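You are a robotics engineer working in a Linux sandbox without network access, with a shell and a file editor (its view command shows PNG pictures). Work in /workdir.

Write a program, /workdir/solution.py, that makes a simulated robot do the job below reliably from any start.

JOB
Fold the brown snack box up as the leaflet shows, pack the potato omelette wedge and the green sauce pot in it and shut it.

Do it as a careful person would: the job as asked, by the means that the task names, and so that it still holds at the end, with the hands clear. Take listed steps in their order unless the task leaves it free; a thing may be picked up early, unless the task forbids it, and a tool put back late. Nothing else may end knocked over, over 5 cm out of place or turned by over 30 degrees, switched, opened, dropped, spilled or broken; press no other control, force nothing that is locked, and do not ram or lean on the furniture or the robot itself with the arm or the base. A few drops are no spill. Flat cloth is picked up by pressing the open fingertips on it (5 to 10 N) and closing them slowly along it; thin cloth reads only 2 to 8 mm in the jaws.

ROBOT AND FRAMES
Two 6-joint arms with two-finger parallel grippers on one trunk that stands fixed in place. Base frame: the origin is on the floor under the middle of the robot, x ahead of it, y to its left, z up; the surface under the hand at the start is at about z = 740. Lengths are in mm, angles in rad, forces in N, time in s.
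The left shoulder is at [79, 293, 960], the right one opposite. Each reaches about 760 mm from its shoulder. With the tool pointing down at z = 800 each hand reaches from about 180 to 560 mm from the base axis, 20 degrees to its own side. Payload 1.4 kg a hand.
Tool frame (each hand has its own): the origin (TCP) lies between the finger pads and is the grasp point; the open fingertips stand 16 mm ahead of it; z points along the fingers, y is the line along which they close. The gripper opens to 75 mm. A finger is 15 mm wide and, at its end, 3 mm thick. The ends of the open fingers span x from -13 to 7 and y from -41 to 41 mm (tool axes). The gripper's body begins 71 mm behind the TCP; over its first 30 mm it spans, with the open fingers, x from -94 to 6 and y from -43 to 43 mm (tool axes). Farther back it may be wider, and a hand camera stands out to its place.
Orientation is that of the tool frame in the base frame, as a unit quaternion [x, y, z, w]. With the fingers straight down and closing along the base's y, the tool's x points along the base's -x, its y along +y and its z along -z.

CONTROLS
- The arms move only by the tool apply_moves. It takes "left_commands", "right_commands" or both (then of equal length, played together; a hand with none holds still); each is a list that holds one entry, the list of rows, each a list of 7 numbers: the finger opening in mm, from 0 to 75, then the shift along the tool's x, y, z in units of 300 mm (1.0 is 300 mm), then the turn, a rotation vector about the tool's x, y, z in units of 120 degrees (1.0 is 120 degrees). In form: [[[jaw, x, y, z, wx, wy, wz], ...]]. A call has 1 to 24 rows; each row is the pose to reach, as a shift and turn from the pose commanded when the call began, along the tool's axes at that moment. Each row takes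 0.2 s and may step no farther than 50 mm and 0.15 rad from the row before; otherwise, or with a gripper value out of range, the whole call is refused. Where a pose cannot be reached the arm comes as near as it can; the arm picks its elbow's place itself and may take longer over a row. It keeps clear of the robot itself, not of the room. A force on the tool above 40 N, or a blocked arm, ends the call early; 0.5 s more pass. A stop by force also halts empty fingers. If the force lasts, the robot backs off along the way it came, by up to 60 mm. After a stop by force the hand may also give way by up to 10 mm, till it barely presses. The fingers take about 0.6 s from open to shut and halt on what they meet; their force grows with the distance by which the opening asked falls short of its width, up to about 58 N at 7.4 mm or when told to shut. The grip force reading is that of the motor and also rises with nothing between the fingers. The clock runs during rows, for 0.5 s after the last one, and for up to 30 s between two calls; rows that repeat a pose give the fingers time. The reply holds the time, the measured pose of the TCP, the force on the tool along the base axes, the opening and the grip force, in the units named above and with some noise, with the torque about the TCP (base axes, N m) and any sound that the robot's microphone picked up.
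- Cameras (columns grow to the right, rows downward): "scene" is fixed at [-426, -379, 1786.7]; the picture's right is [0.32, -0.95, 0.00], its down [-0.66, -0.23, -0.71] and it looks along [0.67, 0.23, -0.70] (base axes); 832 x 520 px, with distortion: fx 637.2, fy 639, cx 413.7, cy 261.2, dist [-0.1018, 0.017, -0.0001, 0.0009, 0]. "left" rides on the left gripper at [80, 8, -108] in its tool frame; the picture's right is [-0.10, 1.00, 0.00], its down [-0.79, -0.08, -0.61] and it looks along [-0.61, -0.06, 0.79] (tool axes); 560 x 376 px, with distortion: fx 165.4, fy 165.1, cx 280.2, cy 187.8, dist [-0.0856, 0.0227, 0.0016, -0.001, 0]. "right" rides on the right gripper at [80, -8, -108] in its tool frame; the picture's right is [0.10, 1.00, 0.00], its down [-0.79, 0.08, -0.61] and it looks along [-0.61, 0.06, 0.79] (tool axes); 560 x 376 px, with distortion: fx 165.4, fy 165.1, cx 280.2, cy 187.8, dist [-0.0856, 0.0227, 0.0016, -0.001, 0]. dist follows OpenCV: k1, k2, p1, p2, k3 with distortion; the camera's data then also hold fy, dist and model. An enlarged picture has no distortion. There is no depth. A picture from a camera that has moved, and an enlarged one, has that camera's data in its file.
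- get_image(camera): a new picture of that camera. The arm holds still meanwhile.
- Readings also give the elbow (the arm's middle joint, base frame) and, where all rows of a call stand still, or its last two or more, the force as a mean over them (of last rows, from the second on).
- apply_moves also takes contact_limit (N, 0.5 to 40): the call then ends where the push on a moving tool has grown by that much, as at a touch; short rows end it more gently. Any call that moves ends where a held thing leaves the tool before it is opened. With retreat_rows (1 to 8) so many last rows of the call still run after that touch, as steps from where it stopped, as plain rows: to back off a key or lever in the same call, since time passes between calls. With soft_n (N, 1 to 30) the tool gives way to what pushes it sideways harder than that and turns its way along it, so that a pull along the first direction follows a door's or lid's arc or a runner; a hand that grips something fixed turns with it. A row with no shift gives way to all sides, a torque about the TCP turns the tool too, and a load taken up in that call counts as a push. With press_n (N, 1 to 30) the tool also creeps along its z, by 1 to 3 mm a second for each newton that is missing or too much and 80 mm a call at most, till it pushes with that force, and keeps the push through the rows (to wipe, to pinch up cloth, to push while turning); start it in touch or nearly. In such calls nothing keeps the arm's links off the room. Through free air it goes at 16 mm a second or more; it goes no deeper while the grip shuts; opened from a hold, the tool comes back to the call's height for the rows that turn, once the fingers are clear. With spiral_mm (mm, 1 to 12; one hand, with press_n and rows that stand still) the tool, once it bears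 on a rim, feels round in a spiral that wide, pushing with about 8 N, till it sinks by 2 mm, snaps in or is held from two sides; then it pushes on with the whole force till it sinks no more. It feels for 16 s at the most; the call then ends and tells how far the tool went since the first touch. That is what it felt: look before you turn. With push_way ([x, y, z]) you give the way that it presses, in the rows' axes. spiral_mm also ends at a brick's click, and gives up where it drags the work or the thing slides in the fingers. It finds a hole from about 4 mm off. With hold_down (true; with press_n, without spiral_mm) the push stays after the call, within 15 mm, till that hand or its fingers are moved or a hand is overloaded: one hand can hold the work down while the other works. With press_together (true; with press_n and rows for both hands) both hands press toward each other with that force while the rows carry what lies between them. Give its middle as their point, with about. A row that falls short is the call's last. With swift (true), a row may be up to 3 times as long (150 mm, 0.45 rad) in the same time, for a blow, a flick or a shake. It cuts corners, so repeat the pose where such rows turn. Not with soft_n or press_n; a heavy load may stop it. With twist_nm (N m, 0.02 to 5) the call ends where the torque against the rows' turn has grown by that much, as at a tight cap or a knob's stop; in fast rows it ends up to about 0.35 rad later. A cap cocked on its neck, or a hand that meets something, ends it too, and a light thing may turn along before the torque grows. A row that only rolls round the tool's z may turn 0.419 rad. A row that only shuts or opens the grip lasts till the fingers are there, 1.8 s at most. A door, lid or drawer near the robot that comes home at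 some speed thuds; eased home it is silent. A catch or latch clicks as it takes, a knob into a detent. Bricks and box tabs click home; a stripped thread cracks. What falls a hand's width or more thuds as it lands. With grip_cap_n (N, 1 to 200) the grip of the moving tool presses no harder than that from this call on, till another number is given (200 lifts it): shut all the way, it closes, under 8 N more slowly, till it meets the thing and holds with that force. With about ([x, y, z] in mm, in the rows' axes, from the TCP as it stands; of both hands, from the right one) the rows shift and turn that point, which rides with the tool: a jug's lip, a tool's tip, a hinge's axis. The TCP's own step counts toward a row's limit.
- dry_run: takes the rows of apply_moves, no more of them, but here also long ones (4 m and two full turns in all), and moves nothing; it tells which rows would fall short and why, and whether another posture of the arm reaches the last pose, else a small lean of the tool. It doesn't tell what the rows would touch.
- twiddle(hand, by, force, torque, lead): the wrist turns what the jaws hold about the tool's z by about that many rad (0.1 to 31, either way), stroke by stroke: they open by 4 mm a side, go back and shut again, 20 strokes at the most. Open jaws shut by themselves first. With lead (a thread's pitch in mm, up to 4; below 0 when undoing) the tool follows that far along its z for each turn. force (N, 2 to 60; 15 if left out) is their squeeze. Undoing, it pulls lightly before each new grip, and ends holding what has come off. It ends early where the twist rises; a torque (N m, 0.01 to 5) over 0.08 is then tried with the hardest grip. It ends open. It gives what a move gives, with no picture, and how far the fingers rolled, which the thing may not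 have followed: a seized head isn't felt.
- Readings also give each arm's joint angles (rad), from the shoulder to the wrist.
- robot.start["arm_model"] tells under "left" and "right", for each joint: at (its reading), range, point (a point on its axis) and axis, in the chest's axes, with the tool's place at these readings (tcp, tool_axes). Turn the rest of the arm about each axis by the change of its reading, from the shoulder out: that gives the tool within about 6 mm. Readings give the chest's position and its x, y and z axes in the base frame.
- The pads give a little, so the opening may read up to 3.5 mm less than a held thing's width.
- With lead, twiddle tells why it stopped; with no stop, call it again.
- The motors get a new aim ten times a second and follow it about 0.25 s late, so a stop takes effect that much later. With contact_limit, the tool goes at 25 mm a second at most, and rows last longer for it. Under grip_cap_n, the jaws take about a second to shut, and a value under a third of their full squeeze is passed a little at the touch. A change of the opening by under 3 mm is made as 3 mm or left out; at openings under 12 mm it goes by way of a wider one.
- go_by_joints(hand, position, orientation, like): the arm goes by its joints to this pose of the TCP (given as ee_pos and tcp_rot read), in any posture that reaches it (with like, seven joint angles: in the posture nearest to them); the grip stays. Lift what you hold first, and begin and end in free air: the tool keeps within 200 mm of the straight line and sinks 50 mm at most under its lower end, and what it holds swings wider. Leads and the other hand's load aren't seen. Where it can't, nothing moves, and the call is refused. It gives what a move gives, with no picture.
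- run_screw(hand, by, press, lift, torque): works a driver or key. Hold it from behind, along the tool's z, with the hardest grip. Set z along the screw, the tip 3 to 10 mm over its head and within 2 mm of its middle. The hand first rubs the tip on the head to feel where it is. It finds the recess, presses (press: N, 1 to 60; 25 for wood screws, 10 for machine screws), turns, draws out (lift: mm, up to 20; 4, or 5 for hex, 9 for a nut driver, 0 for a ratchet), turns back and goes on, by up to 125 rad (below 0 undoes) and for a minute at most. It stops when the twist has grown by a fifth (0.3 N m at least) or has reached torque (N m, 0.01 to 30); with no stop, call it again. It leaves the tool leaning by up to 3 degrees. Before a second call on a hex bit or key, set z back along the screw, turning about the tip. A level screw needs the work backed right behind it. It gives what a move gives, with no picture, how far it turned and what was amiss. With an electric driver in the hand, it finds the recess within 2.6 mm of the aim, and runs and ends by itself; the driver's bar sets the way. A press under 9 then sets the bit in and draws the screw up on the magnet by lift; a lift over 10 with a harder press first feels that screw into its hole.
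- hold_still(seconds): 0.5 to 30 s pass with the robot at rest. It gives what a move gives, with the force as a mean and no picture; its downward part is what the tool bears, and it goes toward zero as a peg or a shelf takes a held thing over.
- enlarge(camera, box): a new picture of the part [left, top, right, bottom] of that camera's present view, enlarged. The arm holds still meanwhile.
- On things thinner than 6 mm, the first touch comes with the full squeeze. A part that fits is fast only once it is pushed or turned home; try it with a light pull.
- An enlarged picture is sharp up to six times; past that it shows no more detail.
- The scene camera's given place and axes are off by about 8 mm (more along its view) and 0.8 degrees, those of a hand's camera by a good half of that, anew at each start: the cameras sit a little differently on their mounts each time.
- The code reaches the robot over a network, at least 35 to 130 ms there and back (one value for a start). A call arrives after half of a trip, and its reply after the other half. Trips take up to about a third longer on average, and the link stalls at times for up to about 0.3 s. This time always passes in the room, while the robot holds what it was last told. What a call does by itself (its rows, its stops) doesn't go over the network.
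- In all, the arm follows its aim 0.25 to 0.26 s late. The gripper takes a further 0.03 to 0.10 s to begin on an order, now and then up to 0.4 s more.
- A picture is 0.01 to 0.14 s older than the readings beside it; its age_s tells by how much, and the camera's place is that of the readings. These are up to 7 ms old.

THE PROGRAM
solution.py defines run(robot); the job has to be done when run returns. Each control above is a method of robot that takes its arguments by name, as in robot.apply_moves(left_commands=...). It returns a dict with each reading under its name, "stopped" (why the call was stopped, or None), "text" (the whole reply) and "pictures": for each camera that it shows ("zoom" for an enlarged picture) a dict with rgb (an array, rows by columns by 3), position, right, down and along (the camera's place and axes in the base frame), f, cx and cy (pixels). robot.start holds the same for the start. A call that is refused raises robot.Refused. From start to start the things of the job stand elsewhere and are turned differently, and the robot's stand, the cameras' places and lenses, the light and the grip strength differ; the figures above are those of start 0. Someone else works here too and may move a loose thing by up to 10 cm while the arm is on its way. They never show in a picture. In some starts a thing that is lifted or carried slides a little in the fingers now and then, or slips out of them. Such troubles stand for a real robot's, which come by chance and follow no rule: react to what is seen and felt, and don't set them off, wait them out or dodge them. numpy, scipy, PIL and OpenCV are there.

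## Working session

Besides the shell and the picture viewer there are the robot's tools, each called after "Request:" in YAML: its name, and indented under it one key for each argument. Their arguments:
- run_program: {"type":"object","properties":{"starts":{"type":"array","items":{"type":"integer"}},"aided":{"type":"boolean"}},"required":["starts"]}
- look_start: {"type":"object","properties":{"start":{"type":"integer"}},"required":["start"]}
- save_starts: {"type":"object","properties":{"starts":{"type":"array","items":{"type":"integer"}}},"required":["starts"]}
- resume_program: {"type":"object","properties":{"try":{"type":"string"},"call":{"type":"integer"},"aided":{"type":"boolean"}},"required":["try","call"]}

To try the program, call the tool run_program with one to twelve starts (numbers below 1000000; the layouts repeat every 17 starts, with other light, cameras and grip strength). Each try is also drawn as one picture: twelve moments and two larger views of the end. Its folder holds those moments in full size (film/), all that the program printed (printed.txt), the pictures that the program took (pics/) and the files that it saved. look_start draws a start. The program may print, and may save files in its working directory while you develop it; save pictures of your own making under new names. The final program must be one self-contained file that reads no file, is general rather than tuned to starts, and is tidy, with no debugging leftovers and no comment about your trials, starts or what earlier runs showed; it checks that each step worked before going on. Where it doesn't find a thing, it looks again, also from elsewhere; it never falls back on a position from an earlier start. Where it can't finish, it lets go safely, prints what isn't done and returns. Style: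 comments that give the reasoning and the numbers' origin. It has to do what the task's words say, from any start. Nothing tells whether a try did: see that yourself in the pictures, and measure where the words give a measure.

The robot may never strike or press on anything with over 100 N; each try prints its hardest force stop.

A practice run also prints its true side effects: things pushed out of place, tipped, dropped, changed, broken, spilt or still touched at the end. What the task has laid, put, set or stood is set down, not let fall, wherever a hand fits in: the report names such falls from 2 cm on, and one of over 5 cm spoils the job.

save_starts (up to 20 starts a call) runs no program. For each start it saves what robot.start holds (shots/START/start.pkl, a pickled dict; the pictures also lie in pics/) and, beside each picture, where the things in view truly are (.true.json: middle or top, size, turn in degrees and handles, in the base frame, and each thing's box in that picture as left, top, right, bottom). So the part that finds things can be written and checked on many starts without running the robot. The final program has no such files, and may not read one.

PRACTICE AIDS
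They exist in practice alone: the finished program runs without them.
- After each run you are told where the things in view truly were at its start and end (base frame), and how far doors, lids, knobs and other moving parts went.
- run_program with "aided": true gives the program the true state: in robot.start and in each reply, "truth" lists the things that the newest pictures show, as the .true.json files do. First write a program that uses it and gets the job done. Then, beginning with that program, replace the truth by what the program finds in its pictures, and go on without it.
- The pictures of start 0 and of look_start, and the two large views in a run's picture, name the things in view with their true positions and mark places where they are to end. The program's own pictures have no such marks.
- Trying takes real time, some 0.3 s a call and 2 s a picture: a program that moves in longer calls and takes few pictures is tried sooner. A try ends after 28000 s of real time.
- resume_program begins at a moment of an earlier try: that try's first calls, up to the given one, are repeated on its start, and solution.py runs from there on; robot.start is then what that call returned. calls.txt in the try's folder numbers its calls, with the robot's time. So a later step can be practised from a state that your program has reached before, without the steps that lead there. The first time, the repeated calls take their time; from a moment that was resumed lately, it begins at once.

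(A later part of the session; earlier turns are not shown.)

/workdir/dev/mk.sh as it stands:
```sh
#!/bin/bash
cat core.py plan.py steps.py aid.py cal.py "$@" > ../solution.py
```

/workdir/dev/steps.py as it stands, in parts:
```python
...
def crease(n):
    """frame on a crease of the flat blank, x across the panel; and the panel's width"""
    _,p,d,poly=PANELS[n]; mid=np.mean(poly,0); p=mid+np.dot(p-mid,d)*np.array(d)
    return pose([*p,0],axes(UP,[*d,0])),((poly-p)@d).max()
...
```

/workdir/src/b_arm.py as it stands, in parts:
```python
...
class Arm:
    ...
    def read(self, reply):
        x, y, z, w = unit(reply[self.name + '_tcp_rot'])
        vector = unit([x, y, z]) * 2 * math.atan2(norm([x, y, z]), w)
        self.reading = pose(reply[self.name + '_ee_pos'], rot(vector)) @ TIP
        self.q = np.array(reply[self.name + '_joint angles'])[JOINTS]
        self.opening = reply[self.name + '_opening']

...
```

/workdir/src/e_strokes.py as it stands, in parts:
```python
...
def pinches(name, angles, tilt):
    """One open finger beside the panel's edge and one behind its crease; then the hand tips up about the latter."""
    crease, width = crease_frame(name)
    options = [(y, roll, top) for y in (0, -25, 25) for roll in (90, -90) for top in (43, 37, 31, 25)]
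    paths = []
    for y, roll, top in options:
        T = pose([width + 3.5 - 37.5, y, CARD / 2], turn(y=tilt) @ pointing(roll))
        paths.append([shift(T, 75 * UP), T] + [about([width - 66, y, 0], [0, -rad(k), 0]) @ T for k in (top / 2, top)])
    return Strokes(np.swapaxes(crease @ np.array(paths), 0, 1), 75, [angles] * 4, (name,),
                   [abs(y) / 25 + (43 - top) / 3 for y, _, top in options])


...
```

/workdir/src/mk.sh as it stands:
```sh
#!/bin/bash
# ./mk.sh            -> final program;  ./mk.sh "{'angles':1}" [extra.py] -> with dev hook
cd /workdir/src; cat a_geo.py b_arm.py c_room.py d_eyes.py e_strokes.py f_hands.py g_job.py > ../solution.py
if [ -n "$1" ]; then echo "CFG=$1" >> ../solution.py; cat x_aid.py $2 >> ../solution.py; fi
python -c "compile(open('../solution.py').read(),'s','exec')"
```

```bash
cd /workdir/src; cat g_job.py x_aid.py ld.py
```

```text
# ------------------------------------------------------------------ the job

# Card springs back by some 60 degrees, so each fold goes far past square and is held there for a while:
# the place along the crease, the angle, the seconds, and where the other hand may pin the blank.
BESIDE_WALLS = [(x, y) for x in (0, -25, 25) for y in (95, -100, -150)]
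FOLDS = {
    'wall+': (-15, 159, 7, BESIDE_WALLS),
    'wall-': (15, 159, 7, BESIDE_WALLS),
    'flap': (0, 162, 10, [(x, y) for x in (0, -25, 25) for y in (-100, -140, -165)]),
}
ALWAYS = slice(None)


class Job(Hands):
    """The leaflet's steps."""

    def __init__(self, robot):
        super().__init__(robot)
        self.extra_tilt = collections.Counter()
        self.raised_once = False

    def prepare(self):
        # Straight up first, the arm that stands farther inward last, so that neither sweeps over the table.
        for arm in sorted(self.arms, key=lambda arm: -arm.side * arm.aim[1, 3]):
            self.travel(arm, self.raised(arm, arm.q[0]), 75)
            self.go_home(arm)
        self.survey()
        self.find_blank(self.overview)
        agree, sought = np.sum([self.fit(view, (22, 14, 8, 4, 3)) for view in self.overview], 0)
        if agree < .6 * sought:
            raise Stuck('the flat box is not to be seen')
        self.find_surroundings()
        for arm in self.arms:
            self.calibrate(arm)
        self.find_surroundings()

    def find_surroundings(self):
        self.find_leaflet(self.overview)
        self.find_table_edge(self.overview)
        for name in GRIP:
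            self.find_thing(name, self.overview, (520, 100), 340)

    def lift(self, name):
        """Nothing gets under a flat panel. So pinch it between its edge and the card behind its crease, and tip the hand."""
        plan = self.arrange([(pinches(name, self.angles, 2.3),)])
        arm, (path,), (out, hinge) = plan.arm, plan.paths, crease_frame(name)[0].T[:2, :3]
        top = math.degrees(distance(path[1], path[3])[1])
        T = about(path[1][:3, 3], hinge * rad(self.extra_tilt[name])) @ path[1]
        self.press(arm, [path[0], T], 75, 17)
        arm.jaw = 44
        self.move(arm, [(T, 44, -17 * UP)], hold=4, grip_cap_n=7)
        width = arm.opening
        T = shift(T, out * (out @ (self.tips_in_box(arm) - T[:3, 3])))
        for tips, squeeze in ((range(1, 5), 7), ([4, 4, 4, 5, 6, 8, 10, *np.arange(top, 11, -3)[::-1]], 12)):
            self.move(arm, [(about(T[:3, 3] - out * width / 2, -hinge * rad(k)) @ T, 44, -20 * UP) for k in tips], grip_cap_n=squeeze)
        held, T = arm.opening > 48, arm.aim
        arm.jaw = min(arm.opening + 7, 75)
        self.go(arm, [(T, arm.jaw, -8 * UP), (T, arm.jaw, -3 * UP), T, shift(T, 6 * UP), shift(T, 50 * UP)], hold=0, grip_cap_n=200)
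        if not held:
            # Jaws that stayed wide were stuck on the table; jaws that ran in had ridden over the edge.
            self.extra_tilt[name] += .7 * (width > 69) - .7 * (width < 57)
        self.expect(**{name: 12})
        self.inspect({name: (0, 28)}, 1)

    def sweep(self, arm, path, way, pushes):
        """Lead the shut fingertips in from outside and along a way of (pose, way out of the panel)."""
        first, out = way[0]
        self.approach(arm, path[0], 0)
        self.move(arm, [shift(first, 12 * out + 6 * UP), shift(first, 12 * out), first], step=10, hold=0)
        self.move(arm, [(T, 0, -push * out) for (T, out), push in zip(way, np.linspace(*pushes, len(way)))])

    def fold(self, name):
        along, peak, seconds, spots = FOLDS[name]
        states = [self.angles] + [{**self.angles, name: k} for k in (90, peak)]
        plan = self.arrange([(folds(name, self.angles, along, peak), (holds(spots, states), ALWAYS))])
        arm, mate, (path, hold) = plan.arm, self.other(plan.arm), plan.paths
        self.go_home(arm)
        self.press(mate, hold, 50, 16)
        stages = [self.angles[name], *np.arange(peak, self.angles[name] + 3, -7)[::-1]]
        way = [fold_pose(name, {**self.angles, name: k}, along, path[0][:3, :3]) for k in stages]
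        self.sweep(arm, path, way, (1, 4))
        self.wait(seconds)
        self.move(arm, [T for (T, _), k in zip(way, stages) if k > 65][::-2], hold=0)
        self.expect(**{name: 95})
        self.withdraw(arm)
        self.let_up(mate)
        if name == 'flap':
            self.inspect({name: (60, 130)}, 1)
        else:
            ear = name.replace('wall', 'ear')
            self.expect(**{ear: -25})
            self.inspect({name: (60, 130), ear: (-60, 20)})

    def fold_ear(self, name, peak=150):
        """The other hand holds the side wall just short of upright: beyond that the ear would catch on the floor."""
        wall, side = name.replace('ear', 'wall'), 1 if name == 'ear+' else -1
        upright = {**self.angles, wall: 88}
        plan = self.arrange([(ear_pushes(name, upright, peak), (wall_grips(wall, upright), ALWAYS))])
        arm, mate, (path, (over, grip)) = plan.arm, self.other(plan.arm), plan.paths
        slant = side * cosd(self.angles[wall]) * X_WAY
        self.go_home(arm)
        self.approach(mate, shift(over, 50 * slant), 40)
        self.move(mate, [shift(grip, 20 * UP + 30 * slant), shift(grip, 4 * UP)], hold=0)
        self.move(mate, [(shift(grip, 4 * UP), 10), (grip, 3), (grip, 0, -4 * UP), (grip, 0, -10 * UP)], hold=3)
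        self.expect(**{wall: 88})
        stages = [self.angles[name], *np.arange(peak, self.angles[name] + 3, -10)[::-1]]
        way = [ear_pose(name, {**upright, name: k}, path[0][:3, :3])[::2] for k in stages]
        self.sweep(arm, path, way, (1.5, 1.5))
        self.wait(8)
        self.move(arm, [T for (T, _), k in zip(way, stages) if k > 60][::-2], hold=0)
        self.expect(**{name: 90})
        self.withdraw(arm)
        self.go_home(arm)
        self.expect(**{wall: 90})
        self.let_go(mate)
        self.inspect({wall: (70, 110), name: (0, 130)})

    def fold_front(self):
        """Front wall up and inner wall over in one stroke; then a press on the ridge sets the tabs in their slots."""
        pins = holds([(x, y) for x in (0, -25, 25) for y in (-25, -45)], [self.angles] * 2)
        plan = self.arrange([(front_strokes(self.angles, -35 * side), (pins, slice(1, None)),
                              (ridge_presses(self.angles, 64 * side), slice(-1, None))) for side in (1, -1)])
        arm, mate, (path, hold, ridge) = plan.arm, self.other(plan.arm), plan.paths
        self.go_home(arm)
        self.press(mate, hold, 50, 18)
        self.approach(arm, path[0], 0)
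        way = front_path(self.angles, *plan.tag)
        self.move(arm, [shift(way[0][0], [0, 25, 6]), shift(way[0][0], [0, 25, 0]), way[0][0]], step=10, hold=0)
        for part in (way[:10], way[10:20], way[20:]):
            self.move(arm, [(T, jaw, -out) for T, jaw, out, _ in part], step=12, twist=.07, hold=0)
        self.heard = ''
        self.move(arm, [(path[-1], 12)])
        self.move(arm, [(path[-1], 0)], hold=6, grip_cap_n=25)
        self.expect(front=90, top=54, inner=126, **{'ear+': 90, 'ear-': 90})
        if not 2.5 < arm.opening < 12:
            raise Setback('the front wall is not between the fingers')
        self.let_up(mate)
        for offset in (0, -2, 2):
            if self.heard.count('click') < 2:
                self.press_ridge(mate, arm, shift(ridge, offset * Y_WAY))
        self.go_home(mate)
        self.expect(top=92, inner=88)
        self.let_go(arm, 40)
        self.inspect({'front': (20, 100)})
        self.latched = 'click' in self.heard and self.angles['front'] > 84

    def press_ridge(self, arm, holder, path):
        """The tabs snap in at about 24 N, provided that the other hand's grip lets the inner wall slide."""
        self.approach(arm, path[0], 0)
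        T = path[1]
        self.move(arm, [shift(T, 8 * UP), shift(T, 3 * UP), T])
        self.go(holder, [(holder.aim, 0)], hold=4, grip_cap_n=4)
        for force in range(4, 37, 4):
            self.move(arm, [(T, 0, -force * UP)], hold=3)
            _, y, z = self.tips_in_box(arm)
            if self.heard.count('click') >= 2 or z < 44:
                break
            T = shift(T, np.clip(.6 * (55 - y), -2, 2) * Y_WAY)
        self.move(arm, [(T, 0, -force / 2 * UP), T], hold=0)
        self.go(holder, [(holder.aim, 0)], hold=4, grip_cap_n=25)
        self.move(arm, [path[0]])

    def raise_lid(self):
        """The creases of back wall and lid stay where they are put, so this goes on from wherever they are."""
        up, leaning = {**self.angles, 'back': 91, 'lid': 11}, {**self.angles, 'back': 62, 'lid': 8}
        lifted = self.angles if self.angles['back'] > 6 else {**self.angles, 'back': 14, 'lid': 6}
        parts = [flap_lifts(self.angles)] if self.angles['back'] <= 6 else []
        parts += [flap_hooks(up)] if self.raised_once else [lid_raises(lifted), flap_hooks(up)]
        plan = self.arrange([(front_grips(self.angles), *((strokes, slice(1, None)) for strokes in parts))], self.shutting(leaning))
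        holder, arm = plan.arm, self.other(plan.arm)
        self.go_home(arm)
        self.grip_wall(holder, plan.paths[0])
        self.go(holder, [(holder.aim, 0, -4 * UP)])
        if self.angles['back'] <= 6:
            path = self.choose(arm, flap_lifts(self.angles))
            self.approach(arm, path[0], 36)
            self.move(arm, [path[1], (path[1], 0)], hold=6, grip_cap_n=15)
            self.move(arm, path[2:], step=15, hold=5)
            self.move(arm, [path[3], (path[3], 30), path[3], path[3] @ pose(-50 * UP)], hold=2, grip_cap_n=200)
            self.expect(back=14, lid=6)
            self.inspect_lid((0, 30), arm)
            if self.angles['back'] + self.angles['lid'] < 8:
                raise Setback('the lid has not come off the table')
        if not self.raised_once:
            path = self.choose(arm, lid_raises(self.angles))
            self.approach(arm, shift(path[0], 60 * UP), 0)
            self.move(arm, [path[0], shift(path[1], -25 * Y_WAY), *path[1:]], step=10, hold=3)
            self.move(arm, [shift(path[-1], [0, -50, 20])], step=15)
            self.expect(back=91, lid=11)
            self.inspect_lid((50, 92), arm)
            if self.angles['back'] < 86:
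                raise Setback('the back wall is not upright')
            self.raised_once = True
        path = self.choose(arm, flap_hooks(self.angles))
        self.approach(arm, path[0], 0)
        self.move(arm, path[1:], step=10)
        self.wait(4)
        self.move(arm, [path[4], path[3], shift(path[3], 12 * Y_WAY), shift(path[3], [0, 12, 60])], step=15)
        self.expect(back=62, lid=8)
        self.let_go(holder)
        self.inspect_lid((40, 92))

    def inspect_lid(self, back, arm=None):
        self.inspect({'back': back, 'lid': (-20, 40)}, 2, arm)

    def pack(self, name):
        """The pot goes into one half and the wedge into the other, clear of the strip that the flap will take."""
        places = np.array([pose([x, y, CARD], turn(z=yaw)) for x in (-41, -34, -27, 27, 34, 41) for y in (-15, -3, 9)
                           for yaw in range(0, 360, 30 if name == 'pot' else 15) if name == 'wedge' or abs(x) > 30])
        outline = apply(places, FOOTPRINT[name])
        room = np.minimum(72 - abs(outline[..., 0]), np.minimum(44 - outline[..., 1], outline[..., 1] + 52)).min(1)
        for other in self.packed:
            room = np.minimum(room, footprint_distance(other, inv(self.box) @ self.things[other], outline).min(1) - 8)
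        if not self.carry(name, places[room > 0], -.5 * np.minimum(room[room > 0], 8)):
            return self.park(name, [self.box])
        views = self.look_inside()
        self.find_thing(name, views, self.box[:3, 3], 100, CARD)
        if name in self.things and np.less(abs(apply(inv(self.box), self.things[name][:3, 3])[:2]), (70, 50)).all():
            self.packed.add(name)

    def look_inside(self):
        T = pose([0, 50, 230] - ANY @ CAMERA[:3, 3], ANY)[ANY @ [-sind(18), 0, cosd(18)] @ unit([0, -50, -230]) > cosd(16)]
        T = np.concatenate([shift(T, [x, 0, z]) for x in (0, -25, 25) for z in (0, 40)])
        plan = self.best_plan(self.box, [(Strokes([T], 0, [self.angles]),)], effort=1)
        self.go_home(self.other(plan.arm))
        self.travel(plan.arm, self.box @ plan.paths[0][0], 0)
        views = [self.snap(plan.arm)]
        self.follow(views)
        return views

    def shutting(self, angles):
        return [(flap_tucks(angles), (lid_closes(angles), slice(2, 5, 2)))]

    def shut(self):
        plan = self.arrange(self.shutting(self.angles))
        tucker, arm, (tuck, close) = plan.arm, self.other(plan.arm), plan.paths
        pushes = [.7 * panel_frames({'back': 91, 'lid': lid})['lid'][:3, 2] for lid in [self.angles['lid']] * 3 + [s[0] for s in SHUTTING]]
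        close = [(T, 0, push) for T, push in zip(close, pushes)]
        self.go_home(arm)
        self.approach(tucker, tuck[0], 0)
        self.move(tucker, [shift(tuck[1], 15 * Y_WAY), tuck[1]], step=10)
        self.approach(arm, close[0][0], 0)
        self.move(arm, close[1:5], step=10)
        self.expect(back=91, lid=46)
        self.move(tucker, [shift(tuck[1], 18 * Y_WAY), shift(tuck[2], 18 * Y_WAY), tuck[2]], step=10)
        self.go_together({arm: self.in_base(close[5:9]), tucker: self.in_base(tuck[3:])}, step=4)
        self.expect(lid=74, flap=110)
        self.move(tucker, [tuck[-1] @ pose(-60 * UP)], step=15)
        self.measure([self.snap(tucker)], {'lid': (50, 90), 'flap': (60, 130)})
        if self.angles['flap'] < 97:
            raise Setback('the flap is not behind the front wall')
        self.go_home(tucker)
        self.move(arm, close[-1:], step=6)
        for force in (2, 4, 7):
            self.move(arm, [(close[-1][0], 0, -force * UP)], hold=3)
        self.expect(lid=90, flap=90)
        self.let_up(arm)
        self.inspect({'lid': (50, 95)})

    def next_step(self):
        """What the leaflet and the job call for, given what was last seen: a method and its arguments."""
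        angles = self.angles
        if not self.latched:
            for wall, ear in (('wall+', 'ear+'), ('wall-', 'ear-')):
                if angles[wall] < 88 and angles[ear] < 45:
                    return self.lift if angles[wall] < 5 else self.fold, wall
            for ear in ('ear+', 'ear-'):
                if angles[ear] < 72:
                    return self.fold_ear, ear
            return (self.lift, 'inner') if angles['front'] + angles['top'] + angles['inner'] < 6 else (self.fold_front,)
        if not self.packed:
            if angles['flap'] < 85 and angles['back'] < 6:
                return self.lift if angles['flap'] < 5 else self.fold, 'flap'
            if not self.raised_once or apply(panel_frames(angles)['flap'], [0, -294.6, 0])[1] > -52:
                return self.raise_lid,
        for name in GRIP:
            if name not in self.packed:
                return self.pack, name
        return (self.shut,) if angles['back'] + angles['lid'] < 174 else None

    def recover(self):
        """Get both hands off the box without dropping anything, and look at it all again."""
        if self.load:
            arm, name, taken = self.load
            if arm.opening > GRIP[name][0] - 15:
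                self.travel(arm, shift(taken, 100 * UP), pace=.5)
                self.go(arm, [shift(taken, 15 * UP), taken], step=8, hold=2)
                self.release_load(arm)
            self.load = None
        for arm in self.arms:
            if arm.aim[2, 3] < TABLE + 190:
                self.let_go(arm, min(75, arm.opening + 16) if arm.opening > 1.5 else 0)
        self.survey()
        self.follow(self.overview)
        for name in set(GRIP) - self.packed:
            self.find_thing(name, self.overview, (520, 100), 340)

    def work(self):
        tries = collections.Counter()
        self.prepare()
        for step, *arguments in iter(self.next_step, None):
            title = ' '.join([step.__name__, *arguments])
            tries[title] += 1
            if tries[title] > 6:
                raise Stuck(f'{title} keeps failing')
            try:
                step(*arguments)
            except Setback as why:
                print(f'{title}: {why}')
                self.recover()


def run(robot):
    finish(Job(robot))


def finish(job):
    try:
        job.work()
    except (Stuck, Setback) as why:
        print('Not done:', why)
    for arm in job.arms:
        job.go_home(arm)

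# ---- dev hook
import pickle,sys,time,traceback,base64,os
np.set_printoptions(precision=1,suppress=True,linewidth=200)
SHORT={'right ear':'ear-','left ear':'ear+','right side wall':'wall-','left side wall':'wall+','front wall':'front','wall top':'top','inner wall':'inner','back wall':'back','lid':'lid','lid flap':'flap'}
LOG=open('log.txt','w'); REC=[]; CFG=globals().get('CFG',{})
def log(*a): print(*a,file=LOG,flush=True)
def fa(A): return ' '.join(f'{n}={A[n]:.0f}' for n in CREASES if n in A and abs(A[n])>.6)
class Spy:
    def __init__(s,r): s.r=r; s.start=r.start; s.Refused=r.Refused; s.n=0; s.T={}; s.A={}; s.t=0; s.see(r.start)
    def see(s,o):
        s.t=o.get('time',s.t); T={t['name'].replace('brown snack box ','').replace('brown snack ',''):t for t in o.get('truth',[])}; s.T.update(T)
        s.A.update({SHORT[n]:t['now'] for n,t in T.items() if n in SHORT and 'now' in t}); s.last=o
    def __getattr__(s,k):
        def f(**kw):
            s.n+=1; o=getattr(s.r,k)(**kw); s.see(o); h=[l for l in o['text'].split('\n') if 'heard' in l]
            if o.get('stopped') or h: log('   !',s.n,o.get('stopped'),*h)
            return o
        return f
    told={}
    def news(s):
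        d={n:a for n,a in s.A.items() if abs(a-s.told.get(n,0))>.9}; s.told={**s.told,**d}; return ' '.join(f'{n}={a:.0f}' for n,a in d.items())
    def tbox(s):
        b=s.T.get('box'); return f"[{b['centre'][0]:.0f} {b['centre'][1]:.0f} {(b['yaw']+360)%360-180:.0f} t{b.get('tilt',0):.0f}]" if b else ''
def pack_view(v):
    d=dict(v.__dict__); d['arm']=v.arm.name; d.pop('colours'); return d
def pack_arm(a): return dict(a.__dict__,view=None)
_Job=Job
class Job(_Job):
    def snap(s,arm):
        v=super().snap(arm); v.png=cv2.imencode('.png',s.robot.last['pictures'][arm.name]['rgb'])[1]; v.n=s.robot.n; return v
    def go_together(s,paths,**k):
        super().go_together(paths,**k); f=sys._getframe(1)
        while f.f_code.co_name in('go','move'): f=f.f_back
        if f.f_code.co_name!='travel' and s.box is not None:
            for a in paths: log(f'    {s.robot.n} {f.f_code.co_name}',a.name[0],s.tips_in_box(a).round(),'err',((a.tips()-a.aim)[:3,3]@s.box[:3,:3]).round(),f'jaw {a.opening:.0f} |',s.robot.news(),s.robot.tbox())
    ranges=None
    def measure(s,views,ranges):
        s.ranges=ranges; s.before=s.state(),s.spread.copy(); super().measure(views,ranges); s.ranges=None
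    def follow(s,views,*a):
        x,P=s.before if s.ranges is not None else(s.state(),s.spread.copy()); r=super().follow(views,*a); A=s.robot.A
        REC.append(dict(n=s.robot.n,step=s.title,ranges=s.ranges,args=a,x=x,P=P,views=[pack_view(v) for v in views],A=dict(A),T=pickle.loads(pickle.dumps(s.robot.T)),after=s.state(),card=[a.card for a in s.arms],things=dict(s.things),r=r))
        bad={n:f'{s.angles[n]:.0f}/{A[n]:.0f}' for n in A if abs(s.angles[n]-A[n])>4}
        log(f'  {s.robot.n} see',list(s.ranges or[]),len(views),'%d/%d'%tuple(r),flat(s.box),s.robot.tbox(),bad or'',''if A else fa(s.angles))
        if CFG.get('angles'): s.angles={**s.angles,**A}
        return r
    def find_thing(s,name,views,*a):
        r=super().find_thing(name,views,*a); t=[t for n,t in s.robot.T.items() if name in n.split()]
        REC.append(dict(n=s.robot.n,thing=name,args=a,x=s.state(),views=[pack_view(v) for v in views] if len(views)<3 else[],T=t,card=[a.card for a in s.arms],r=r))
        log(f'  {s.robot.n} {name} {r:.2f}',flat(s.things[name]) if name in s.things else None,*[(np.round(q['centre']),round(q['yaw'])) for q in t]); return r
    title='prepare'
    def next_step(s):
        r=super().next_step(); s.title=r and ' '.join([r[0].__name__,*r[1:]]); log(f'== {s.robot.n} t{s.robot.t:.0f}',s.title,'|',fa(s.angles),'| true',fa(s.robot.A)); s.steps.append(s.title)
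        d={k:v for k,v in s.__dict__.items() if k not in('robot','overview','arms')}; d['arms']=[pack_arm(a) for a in s.arms]; d['overview']=[pack_view(v) for v in s.overview]
        pickle.dump(d,open(f'state{s.robot.n}.pkl','wb'))
        if s.title and s.title.startswith(CFG.get('stop','#')): return None
        return r
    def arrange(s,*d):
        t=time.process_time(); p=super().arrange(*d); log(f'  plan {p.arm.name} room {p.room:.0f} cpu {time.process_time()-t:.0f}',*[f'z{P[1,:3,2]}x{P[1,:3,0]}' for P in p.paths]); return p
    def recover(s): log('  RECOVER',sys.exc_info()[1]); s.steps.append('!'); super().recover()
    def prepare(s):
        if 'state' not in CFG: return super().prepare()
def unpack_view(d,arms):
    v=View.__new__(View); v.__dict__.update(d); v.arm=arms[d['arm']=='right']; v.colours=colours_of(cv2.imdecode(d['png'],1)); return v
def run(robot):
    r=Spy(robot)
    if 'state' in CFG:
        d=pickle.load(open(CFG['state'],'rb')); job=Job.__new__(Job); arms=[Arm.__new__(Arm) for _ in HANDS]
        for a,x in zip(arms,d['arms']): a.__dict__.update(x)
        job.__dict__.update(d,robot=r,arms=arms,overview=[unpack_view(v,arms) for v in d['overview']]); [setattr(v.arm,'view',v) for v in job.overview]; r.n=int(CFG['state'].split('state')[-1][:-4]); r.A=dict(job.angles) if r.T else{}
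    else: job=Job(r)
    job.steps=[]
    try: finish(job)
    except Exception: log(traceback.format_exc()); print(traceback.format_exc()[-500:])
    finally:
        pickle.dump(([pack_arm(a) for a in job.arms],REC),open('rec.pkl','wb'))
        print(f't{r.t:.0f} n{r.n}',','.join(str(t).replace('fold_ear','').replace('fold','F').replace('lift','L').replace(' ','') for t in job.steps))
# offline access to a run's states and records
import sys,pickle,time,glob
for f in ('a_geo','b_arm','c_room','d_eyes','e_strokes','f_hands','g_job'): exec(compile(open(f'/workdir/src/{f}.py').read(),f+'.py','exec'))
np.set_printoptions(precision=1,suppress=True,linewidth=200)
def mkarms(ds):
    arms=[Arm.__new__(Arm) for _ in HANDS]
    for a,x in zip(arms,ds): a.__dict__.update(x)
    return arms
def unpack_view(d,arms):
    v=View.__new__(View); v.__dict__.update(d); v.arm=arms[d['arm']=='right']; v.rgb=cv2.imdecode(d['png'],1); v.colours=colours_of(v.rgb); return v
def state(run,n):
    d=pickle.load(open(f'/workdir/runs/{run}/state{n}.pkl','rb')); j=Job.__new__(Job); arms=mkarms(d['arms'])
    j.__dict__.update(d,arms=arms,overview=[unpack_view(v,arms) for v in d['overview']]); [setattr(v.arm,'view',v) for v in j.overview]; return j
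def records(run): return pickle.load(open(f'/workdir/runs/{run}/rec.pkl','rb'))
def replay(armd,r):
    j=Job.__new__(Job); j.arms=mkarms(armd); j.things=dict(r.get('things',{})); j.set_state(r['x'].copy())
    if 'P' in r: j.spread=r['P'].copy()
    for a,c in zip(j.arms,r['card']): a.card=c
    return j,[unpack_view(v,j.arms) for v in r['views']]
def draw(j,v,angles=None,scale=2):
    im=cv2.resize(np.clip(v.rgb*1.0,0,255).astype('u1')[...,::-1],None,fx=scale,fy=scale,interpolation=cv2.INTER_CUBIC); A=angles or j.angles
    P=apply(inv(v.camera())@j.box,folded(panel_frames(A),EDGE_PANEL,np.c_[EDGES[:,2:4],np.full(len(EDGES),.8)]))
    for p in v.pixels(P[P[:,2]>15]): cv2.circle(im,tuple(np.rint((p+.5)*scale).astype(int).tolist()),1,(255,0,0),-1)
    for p in silhouette(v,j.box,A)[2]: cv2.circle(im,tuple(np.rint((p+.5)*scale).astype(int).tolist()),1,(0,0,255),-1)
    return im
```

```bash
cd /workdir/src; ./mk.sh "{'angles':1}"
```

```text
(no output)
```

Request:
run_program:
  starts: [15]
  aided: true

```text
start 15: the program ran to its end; ended at 575 s after 259 calls; force stops 0; side effects: none; picture: runs/044_start15/film.png
truly, at the start (base frame, mm): brown snack box middle [378.0, -58.0, 741.0], turned 154.0 degrees; potato omelette wedge middle [493.0, 197.0, 752.0], turned 100.0 degrees; brown snack box inside top [377.0, -59.0, 742.0], turned 154.0 degrees; green sauce pot middle [610.0, -80.0, 752.0], turned 157.0 degrees; brown snack box back wall middle [336.0, -142.0, 741.0], turned to -0.0 degrees (shut 90.0, open 0.0); brown snack box lid middle [297.0, -222.0, 741.0], turned to -0.0 degrees (shut 90.0, open 0.0); brown snack box right side wall middle [277.0, -9.0, 741.0], turned to -0.0 degrees (shut 90.0, open 0.0);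 brown snack box left side wall middle [478.0, -108.0, 741.0], turned to -0.0 degrees (shut 90.0, open 0.0); brown snack box lid flap middle [259.0, -298.0, 741.0], turned to 0.0 degrees (shut 90.0, open 0.0); brown snack box front wall middle [419.0, 25.0, 741.0], turned to -0.0 degrees (shut 90.0, open 0.0); brown snack box right ear middle [317.0, 71.0, 741.0], turned to -0.0 degrees (shut 90.0, open 0.0); brown snack box wall top middle [434.0, 55.0, 741.0], turned to -0.0 degrees (shut 90.0, open 0.0); brown snack box left ear middle [517.0, -28.0, 741.0], turned to -0.0 degrees (shut 90.0, open 0.0); brown snack box inner wall middle [448.0, 85.0, 741.0], turned to -0.0 degrees (shut 90.0, open 0.0); leaflet middle [475.0, -439.0, 873.0], turned -132.0 degrees
truly, at the end (base frame, mm): brown snack box middle [387.0, -61.0, 741.0], turned 151.0 degrees; potato omelette wedge middle [493.0, 197.0, 752.0], turned 100.0 degrees; brown snack box inside top [387.0, -62.0, 742.0], turned 151.0 degrees; green sauce pot middle [610.0, -80.0, 752.0], turned 157.0 degrees; leaflet middle [475.0, -439.0, 873.0], turned -132.0 degrees; brown snack box lid flap middle [257.0, -295.0, 741.0], turned to 0.0 degrees (shut 90.0, open 0.0); brown snack box lid middle [299.0, -220.0, 741.0], turned to 0.0 degrees (shut 90.0, open 0.0); brown snack box back wall middle [342.0, -142.0, 741.0], turned to 0.0 degrees (shut 90.0, open 0.0); brown snack box left side wall middle [459.0, -100.0, 772.0], turned to 87.9 degrees (shut 90.0, open 0.0); brown snack box right side wall middle [315.0, -21.0, 772.0], turned to 87.7 degrees (shut 90.0, open 0.0); brown snack box right ear middle [368.0, 15.0, 773.0], turned to 95.6 degrees (shut 90.0, open 0.0); brown snack box inner wall middle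 [465.0, 79.0, 742.0], turned to 2.3 degrees (shut 90.0, open 0.0); brown snack box left ear middle [462.0, -35.0, 773.0], turned to 92.5 degrees (shut 90.0, open 0.0); brown snack box wall top middle [449.0, 50.0, 741.0], turned to 0.5 degrees (shut 90.0, open 0.0)
truly, parts that move: brown snack box back wall turns from 90 (shut) to 0 (open) degrees: -0 at the start, -0.1 to 0.2 on the way, 0 at the end; brown snack box lid turns from 90 (shut) to 0 (open) degrees: -0 at the start, -0.1 to -0 on the way, 0 at the end; brown snack box right side wall turns from 90 (shut) to 0 (open) degrees: -0 at the start, -0 to 153.9 on the way, 87.7 at the end; brown snack box left side wall turns from 90 (shut) to 0 (open) degrees: -0 at the start, -0 to 156.3 on the way, 87.9 at the end; brown snack box lid flap turns from 90 (shut) to 0 (open) degrees: 0 at the start, 0 to 0 on the way, 0 at the end; brown snack box front wall turns from 90 (shut) to 0 (open) degrees: -0 at the start, -0.1 to 0.1 on the way, -0.1 at the end; brown snack box right ear turns from 90 (shut) to 0 (open) degrees: -0 at the start, -29.5 to 161.6 on the way, 95.6 at the end; brown snack box wall top turns from 90 (shut) to 0 (open) degrees: -0 at the start, -0.3 to 11.4 on the way, 0.5 at the end
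Not done: lift inner keeps failing
t575 n259 Lwall+,Fwall+,Lwall-,Fwall-,ear+,ear-,Linner,Linner,Linner,Linner,Linner,Linner,Linner
```

```bash
cd /workdir; grep -v "see \[\] 1" runs/044_start15/log.txt | cut -c1-170 | awk '/== .*lift inner/{f=1} f' | head -120; grep "==" runs/044_start15/log.txt | cut -c1-200
```

```text
== 203 t426 lift inner | wall+=88 wall-=88 ear+=93 ear-=96 | true wall+=88 wall-=88 ear+=93 ear-=96
  plan left room 8 cpu 0 z[ 0. -0. -1.]x[-1.  0. -0.]
    207 press l [-26. 154.  -1.] err [-1. -0. -1.] jaw 75 |  [384 -63 -29 t0]
    208 lift l [-26. 161.  -1.] err [-1.  7. -1.] jaw 49 |  [384 -63 -29 t0]
    209 lift l [-27. 159.  -1.] err [-2. -2. -4.] jaw 43 |  [384 -63 -29 t0]
    210 lift l [-26. 155.   7.] err [-1. -3. -4.] jaw 43 |  [384 -63 -29 t0]
    211 lift l [-27. 159.  60.] err [-2.  1. -2.] jaw 50 |  [384 -63 -29 t0]
  213 see ['inner'] 1 258/264 [392.3 -62.4 -29.1] [384 -63 -29 t0]  
== 213 t454 lift inner | wall+=88 wall-=88 ear+=93 ear-=96 | true wall+=88 wall-=88 ear+=93 ear-=96
  plan left room 8 cpu 0 z[ 0. -0. -1.]x[-1.  0. -0.]
    216 press l [-27. 154.  -1.] err [-2. -0. -2.] jaw 75 |  [384 -63 -29 t0]
    217 lift l [-27. 154.  -1.] err [-2. -0. -2.] jaw 73 |  [384 -64 -29 t0]
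    218 lift l [-26. 147.  -1.] err [-1. -7. -4.] jaw 56 |  [385 -63 -29 t0]
    219 lift l [-26. 140.   7.] err [ -1. -11. -10.] jaw 43 |  [386 -62 -29 t0]
    220 lift l [-27. 148.  63.] err [-2. -2. -3.] jaw 50 |  [386 -62 -29 t0]
  222 see ['inner'] 1 258/268 [394.1 -60.9 -29.1] [386 -62 -29 t0]  
== 222 t478 lift inner | wall+=88 wall-=88 ear+=93 ear-=96 | true wall+=88 wall-=88 ear+=93 ear-=96
  plan left room 8 cpu 0 z[ 0. -0. -1.]x[-1.  0. -0.]
    225 press l [-27. 155.  -1.] err [-2.  1. -2.] jaw 75 |  [386 -62 -29 t0]
    226 lift l [-27. 156.  -2.] err [-2.  2. -2.] jaw 70 |  [387 -60 -29 t0]
    227 lift l [-27. 157.  -2.] err [-2.  0. -5.] jaw 70 |  [387 -60 -29 t0]
    228 lift l [-27. 152.  11.] err [-2. -1. -5.] jaw 69 | top=11 inner=14 [387 -60 -29 t0]
    229 lift l [-25. 153.  64.] err [-0. -0. -1.] jaw 75 | top=1 inner=-0 [386 -61 -29 t0]
  231 see ['inner'] 1 260/267 [394.7 -60.1 -29.1] [386 -61 -29 t0]  
== 231 t502 lift inner | wall+=88 wall-=88 ear+=93 ear-=96 top=1 | true wall+=88 wall-=88 ear+=93 ear-=96 top=1
  plan left room 8 cpu 0 z[ 0. -0. -1.]x[-1.  0. -0.]
    234 press l [-26. 153.  -1.] err [-1. -1. -2.] jaw 75 |  [386 -61 -29 t0]
    235 lift l [-26. 157.  -2.] err [-1.  3. -2.] jaw 67 |  [387 -60 -29 t0]
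    236 lift l [-26. 157.  -2.] err [-1.  0. -5.] jaw 67 |  [387 -60 -29 t0]
    237 lift l [-26. 153.  10.] err [-1. -1. -5.] jaw 66 | top=11 inner=13 [387 -60 -29 t0]
    238 lift l [-26. 153.  63.] err [-1. -0. -2.] jaw 72 | top=1 inner=-0 [387 -61 -29 t0]
  240 see ['inner'] 1 261/264 [394.8 -60.3 -29.1] [387 -61 -29 t0]  
== 240 t525 lift inner | wall+=88 wall-=88 ear+=92 ear-=96 top=1 | true wall+=88 wall-=88 ear+=92 ear-=96 top=1
  plan left room 8 cpu 0 z[ 0. -0. -1.]x[-1.  0. -0.]
    243 press l [-27. 155.  -2.] err [-2.  1. -2.] jaw 75 |  [387 -61 -29 t0]
    244 lift l [-27. 156.  -1.] err [-2.  2. -2.] jaw 71 |  [387 -60 -29 t0]
    245 lift l [-27. 156.  -2.] err [-2.  0. -5.] jaw 70 |  [387 -60 -29 t0]
    246 lift l [-26. 151.  11.] err [-1. -2. -5.] jaw 69 | top=11 inner=14 [387 -60 -29 t0]
    247 lift l [-25. 152.  64.] err [ 0. -1. -1.] jaw 75 | top=1 inner=-0 [387 -60 -29 t0]
  249 see ['inner'] 1 255/260 [395.3 -59.4 -29.1] [387 -60 -29 t0]  
== 249 t548 lift inner | wall+=88 wall-=88 ear+=92 ear-=96 top=1 | true wall+=88 wall-=88 ear+=92 ear-=96 top=1
  plan left room 8 cpu 0 z[ 0. -0. -1.]x[-1.  0. -0.]
    252 press l [-28. 155.  -1.] err [-3.  1. -2.] jaw 75 |  [387 -60 -29 t0]
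    253 lift l [-28. 159.  -2.] err [-3.  5. -2.] jaw 63 |  [388 -59 -29 t0]
    254 lift l [-28. 159.  -2.] err [-3.  0. -5.] jaw 63 | inner=1 [388 -59 -29 t0]
    255 lift l [-28. 155.  10.] err [-3. -1. -4.] jaw 63 | top=5 inner=18 [388 -59 -29 t0]
    256 lift l [-27. 155.  62.] err [-2. -1. -3.] jaw 70 | top=0 inner=2 [387 -61 -29 t0]
  258 see ['inner'] 1 258/264 [395.4 -59.8 -29. ] [387 -61 -29 t0]  
== 258 t571 lift inner | wall+=88 wall-=88 ear+=92 ear-=96 inner=2 | true wall+=88 wall-=88 ear+=92 ear-=96 inner=2
== 61 t112 lift wall+ |  | true 
== 70 t133 fold wall+ | wall+=13 | true wall+=13
== 91 t194 lift wall- | wall+=92 ear+=-18 ear-=1 | true wall+=92 ear+=-18 ear-=1
== 101 t222 fold wall- | wall+=92 wall-=12 ear+=-18 ear-=1 | true wall+=92 wall-=12 ear+=-18 ear-=1
== 165 t331 fold_ear ear+ | wall+=92 wall-=91 ear+=-18 ear-=-13 | true wall+=92 wall-=91 ear+=-18 ear-=-13
== 185 t381 fold_ear ear- | wall+=88 wall-=91 ear+=93 ear-=-13 | true wall+=88 wall-=91 ear+=93 ear-=-13
== 203 t426 lift inner | wall+=88 wall-=88 ear+=93 ear-=96 | true wall+=88 wall-=88 ear+=93 ear-=96
== 213 t454 lift inner | wall+=88 wall-=88 ear+=93 ear-=96 | true wall+=88 wall-=88 ear+=93 ear-=96
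== 222 t478 lift inner | wall+=88 wall-=88 ear+=93 ear-=96 | true wall+=88 wall-=88 ear+=93 ear-=96
== 231 t502 lift inner | wall+=88 wall-=88 ear+=93 ear-=96 top=1 | true wall+=88 wall-=88 ear+=93 ear-=96 top=1
== 240 t525 lift inner | wall+=88 wall-=88 ear+=92 ear-=96 top=1 | true wall+=88 wall-=88 ear+=92 ear-=96 top=1
== 249 t548 lift inner | wall+=88 wall-=88 ear+=92 ear-=96 top=1 | true wall+=88 wall-=88 ear+=92 ear-=96 top=1
== 258 t571 lift inner | wall+=88 wall-=88 ear+=92 ear-=96 inner=2 | true wall+=88 wall-=88 ear+=92 ear-=96 inner=2
```

```bash
cd /workdir/src; python - <<'E'
import re
s=open('g_job.py').read()
s=s.replace("""        if not self.latched:
            for wall, ear in""","""        if not self.latched:
            # The inner wall's edge is eased off the table first: later the ears leave the hand no room to tip.
            if angles['front'] + angles['top'] + angles['inner'] < 6:
                return self.lift, 'inner'
            for wall, ear in""")
s=s.replace("""            return (self.lift, 'inner') if angles['front'] + angles['top'] + angles['inner'] < 6 else (self.fold_front,)
""","""            return self.fold_front,
""")
s=s.replace("""        for tips, squeeze in ((range(1, 5), 7), ([4, 4, 4, 5, 6, 8, 10, *np.arange(top, 11, -3)[::-1]], 12)):""","""        for tips, squeeze in ((range(1, 5), 7), ([4, 4, 4, 5, 6, 8, 10, *np.arange(top, 11, -3)[::-1], *[top] * 10], 12)):""")
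s=s.replace("# Jaws that stayed wide were stuck on the table; jaws that ran in had ridden over the edge.","# The tilt shares the push between the fingers: too little and the outer one rides over the edge,\n            # too much and the inner one slides across the crease.")
open('g_job.py','w').write(s)
s=open('e_strokes.py').read()
s=s.replace("""    options = [(y, roll, top) for y in (0, -25, 25) for roll in (90, -90) for top in (43, 37, 31, 25)]""","""    # The inner wall's bend is shared by two creases, so it needs more of it to stay up.
    tops = (46, 42) if name == 'inner' and angles['ear+'] < 45 else (46, 42, 37, 31, 25)
    options = [(y, roll, top) for y in (0, -25, 25) for roll in (90, -90) for top in tops]""")
s=s.replace("(43 - top) / 3","(46 - top) / 3")
open('e_strokes.py','w').write(s)
E
cat dry.py; ./mk.sh "{'angles':1,'state':'/workdir/runs/044_start15/state61.pkl'}"
```

```text
# offline: the whole job on a kinematic stand-in, with every step assumed to work
import sys,time,pickle,traceback
for f in ('a_geo','b_arm','c_room','d_eyes','e_strokes','f_hands','g_job'): exec(compile(open(f+'.py').read(),f+'.py','exec'))
from scipy.spatial.transform import Rotation
np.set_printoptions(precision=1,suppress=True,linewidth=200)
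LAY=pickle.load(open('lay40.pkl','rb')); VERB=int(__import__('os').environ.get('V',0))
class Fake:
    def __init__(s,k):
        s.start=pickle.load(open(f'../shots/{k}/start.pkl','rb')); s.o=dict(s.start,text=''); s.a={h:Arm(h,s.start) for h in HANDS}; s.n=0; s.t=0; s.pics=0
    def apply_moves(s,**kw):
        s.n+=1; s.o=dict(s.o,stopped=None,text='heard click click'); s.t+=.6+.2*len(kw.get('left_commands',kw.get('right_commands'))[0])
        for h in HANDS:
            if h+'_commands' in kw:
                r=kw[h+'_commands'][0][-1]; a=s.g.arms[h=='right']; T=a.nominal(a.q_aim)[0]@inv(TIP)
                s.o[h+'_ee_pos']=T[:3,3].tolist(); s.o[h+'_tcp_rot']=Rotation.from_matrix(T[:3,:3]).as_quat().tolist()
                if 'grip_cap_n' in kw: s.w={8:52,3:41,25:6,4:6,15:2}.get(kw['grip_cap_n'],0),h
                s.o[h+'_opening']=max(r[0],s.w[0] if s.w[1]==h else 0); s.o[h+'_joint angles']=np.insert(a.q_aim,2,0).tolist()
        return s.o
    w=0,''
    class Refused(Exception): pass
    def go_by_joints(s,**k): return s.o
    def hold_still(s,seconds): s.t+=seconds; return s.o
class V: pass
class Dry(Job):
    def snap(s,arm): s.robot.pics+=1; return arm.view.moved(arm.aim)
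    def follow(s,*a): pass
    def measure(s,views,ranges):
        K=sum(s.telling(v,list(ranges)) for v in views)+np.eye(len(ranges))/64
        if VERB or np.diag(np.linalg.inv(K)).max()>1: print('  view',list(ranges),len(views),np.sqrt(np.diag(np.linalg.inv(K))).round(2).tolist())
    def prepare(s):
        for arm in sorted(s.arms,key=lambda arm:-arm.side*arm.aim[1,3]): s.travel(arm,s.raised(arm,arm.q[0]),75); s.go_home(arm)
        s.__dict__.update(pickle.loads(pickle.dumps(LAY[s.k]))); s.log=[]
        for a in s.arms: a.view=View(s.robot.start['pictures'][a.name],Arm(a.name,s.robot.start),a); a.view.arm=a
    def recover(s):
        if not s.log[-1].startswith('rake'): raise Stuck('setback')
    def rake(s,name): s.log.append('rake'+name[0]); super().rake(name)
    def find_thing(s,name,v,mid,*a): s.things[name]=shift(s.things[name],2*(mid-s.things[name][:3,3])*(sys._getframe(1).f_code.co_name=='rake'))
    def drag(s,goal): super().drag(goal); s.log.append('D'+str(flat(s.box).round().astype(int).tolist()).replace(' ',''))
    def park(s,name,b): super().park(name,b); s.log.append(f'P{name[0]}'+str(flat(s.things[name])[:2].round().astype(int).tolist()).replace(' ',''))
    def arrange(s,*d):
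        t=time.time(); p=super().arrange(*d); f=sys._getframe(1); s.log.append(f"{f.f_code.co_name.replace('fold_','')}{f.f_locals.get('name','')[-2:]}:{p.arm.name[0].upper()}{p.room:.0f}"+(f'({time.time()-t:.0f}s)' if time.time()-t>6 else '')); return p
    def take_up(s,arm,name,grip,h): s.log.append(f'{name}:{arm.name[0].upper()}{lean(grip):.0f}'); super().take_up(arm,name,grip,h)
def agreement(v,e,grid): return np.where(grid[...,0]*(1 if abs(G.edge[0][1])>.3 else 0)+grid[...,1]>(940 if abs(G.edge[0][1])>.3 else 330),1,-1).astype('f4')
if __name__=='__main__':
  for k in sys.argv[1:]:
    t=time.time(); r=Fake(int(k)); G=r.g=Dry(r); G.k=int(k)
    try: G.work(); end='OK'
    except Stuck as e: end='STUCK '+str(e)
    except Exception: traceback.print_exc(); end='ERR'
    print(k,end,flat(LAY[G.k]['box']).round(),'calls',r.n,'pics',r.pics,'sim',round(r.t),'cpu',round(time.time()-t),'\n   ',*G.log,flush=True)
```

Request:
resume_program:
  try: "044_start15"
  call: 61
  aided: true

```text
start 15: the program ran to its end; ended at 982 s after 381 calls; force stops 0; side effects: none; picture: runs/045_start15/film.png
truly, at the start (base frame, mm): brown snack box middle [378.0, -58.0, 741.0], turned 154.0 degrees; potato omelette wedge middle [493.0, 197.0, 752.0], turned 100.0 degrees; brown snack box inside top [377.0, -59.0, 742.0], turned 154.0 degrees; green sauce pot middle [610.0, -80.0, 752.0], turned 157.0 degrees; brown snack box back wall middle [336.0, -142.0, 741.0], turned to -0.0 degrees (shut 90.0, open 0.0); brown snack box lid middle [297.0, -222.0, 741.0], turned to -0.0 degrees (shut 90.0, open 0.0); brown snack box right side wall middle [277.0, -9.0, 741.0], turned to -0.0 degrees (shut 90.0, open 0.0); brown snack box left side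 wall middle [478.0, -108.0, 741.0], turned to -0.0 degrees (shut 90.0, open 0.0); brown snack box lid flap middle [259.0, -298.0, 741.0], turned to 0.0 degrees (shut 90.0, open 0.0); brown snack box front wall middle [419.0, 25.0, 741.0], turned to -0.0 degrees (shut 90.0, open 0.0); brown snack box right ear middle [317.0, 71.0, 741.0], turned to -0.0 degrees (shut 90.0, open 0.0); brown snack box wall top middle [434.0, 55.0, 741.0], turned to -0.0 degrees (shut 90.0, open 0.0); brown snack box left ear middle [517.0, -28.0, 741.0], turned to -0.0 degrees (shut 90.0, open 0.0); brown snack box inner wall middle [448.0, 85.0, 741.0], turned to -0.0 degrees (shut 90.0, open 0.0); leaflet middle [475.0, -439.0, 873.0], turned -132.0 degrees
truly, at the end (base frame, mm): green sauce pot middle [418.0, -56.0, 754.0], turned 116.0 degrees; leaflet middle [475.0, -439.0, 873.0], turned -132.0 degrees; brown snack box back wall middle [401.0, -129.0, 772.0], turned to 91.2 degrees (shut 90.0, open 0.0); brown snack box lid middle [441.0, -85.0, 804.0], turned to 88.1 degrees (shut 90.0, open 0.0); brown snack box left side wall middle [502.0, -138.0, 772.0], turned to 89.8 degrees (shut 90.0, open 0.0); brown snack box right side wall middle [382.0, -29.0, 772.0], turned to 89.3 degrees (shut 90.0, open 0.0); brown snack box wall top middle [483.0, -39.0, 803.0], turned to 84.9 degrees (shut 90.0, open 0.0); brown snack box lid flap middle [476.0, -46.0, 778.0], turned to 103.4 degrees (shut 90.0, open 0.0); brown snack box front wall middle [484.0, -38.0, 772.0], turned to 89.6 degrees (shut 90.0, open 0.0); brown snack box right ear middle [444.0, -4.0, 772.0], turned to 89.6 degrees (shut 90.0, open 0.0)
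truly, parts that move: brown snack box back wall turns from 90 (shut) to 0 (open) degrees: -0 at the start, -0.3 to 91.4 on the way, 91.2 at the end; brown snack box lid turns from 90 (shut) to 0 (open) degrees: -0 at the start, -0.1 to 88.1 on the way, 88.1 at the end; brown snack box right side wall turns from 90 (shut) to 0 (open) degrees: -0 at the start, -0 to 154.6 on the way, 89.3 at the end; brown snack box left side wall turns from 90 (shut) to 0 (open) degrees: -0 at the start, -0 to 159.2 on the way, 89.8 at the end; brown snack box lid flap turns from 90 (shut) to 0 (open) degrees: 0 at the start, 0 to 172 on the way, 103.4 at the end; brown snack box front wall turns from 90 (shut) to 0 (open) degrees: -0 at the start, -0.1 to 90.5 on the way, 89.6 at the end; brown snack box right ear turns from 90 (shut) to 0 (open) degrees: -0 at the start, -32.8 to 163.4 on the way, 89.6 at the end; brown snack box wall top turns from 90 (shut) to 0 (open) degrees: -0 at the start, -0.6 to 89.1 on the way, 84.9 at the end
pack wedge: a move fell short (stopped in row 3 (left hand): the held thing left the tool; the commanded pose is now the measured one)
t982 n442 Linner,Linner,Lwall+,Fwall+,Lwall-,Fwall-,ear+,ear-,F_front,Lflap,Fflap,raise_lid,packpot,packwedge,!,packwedge,shut,None
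```

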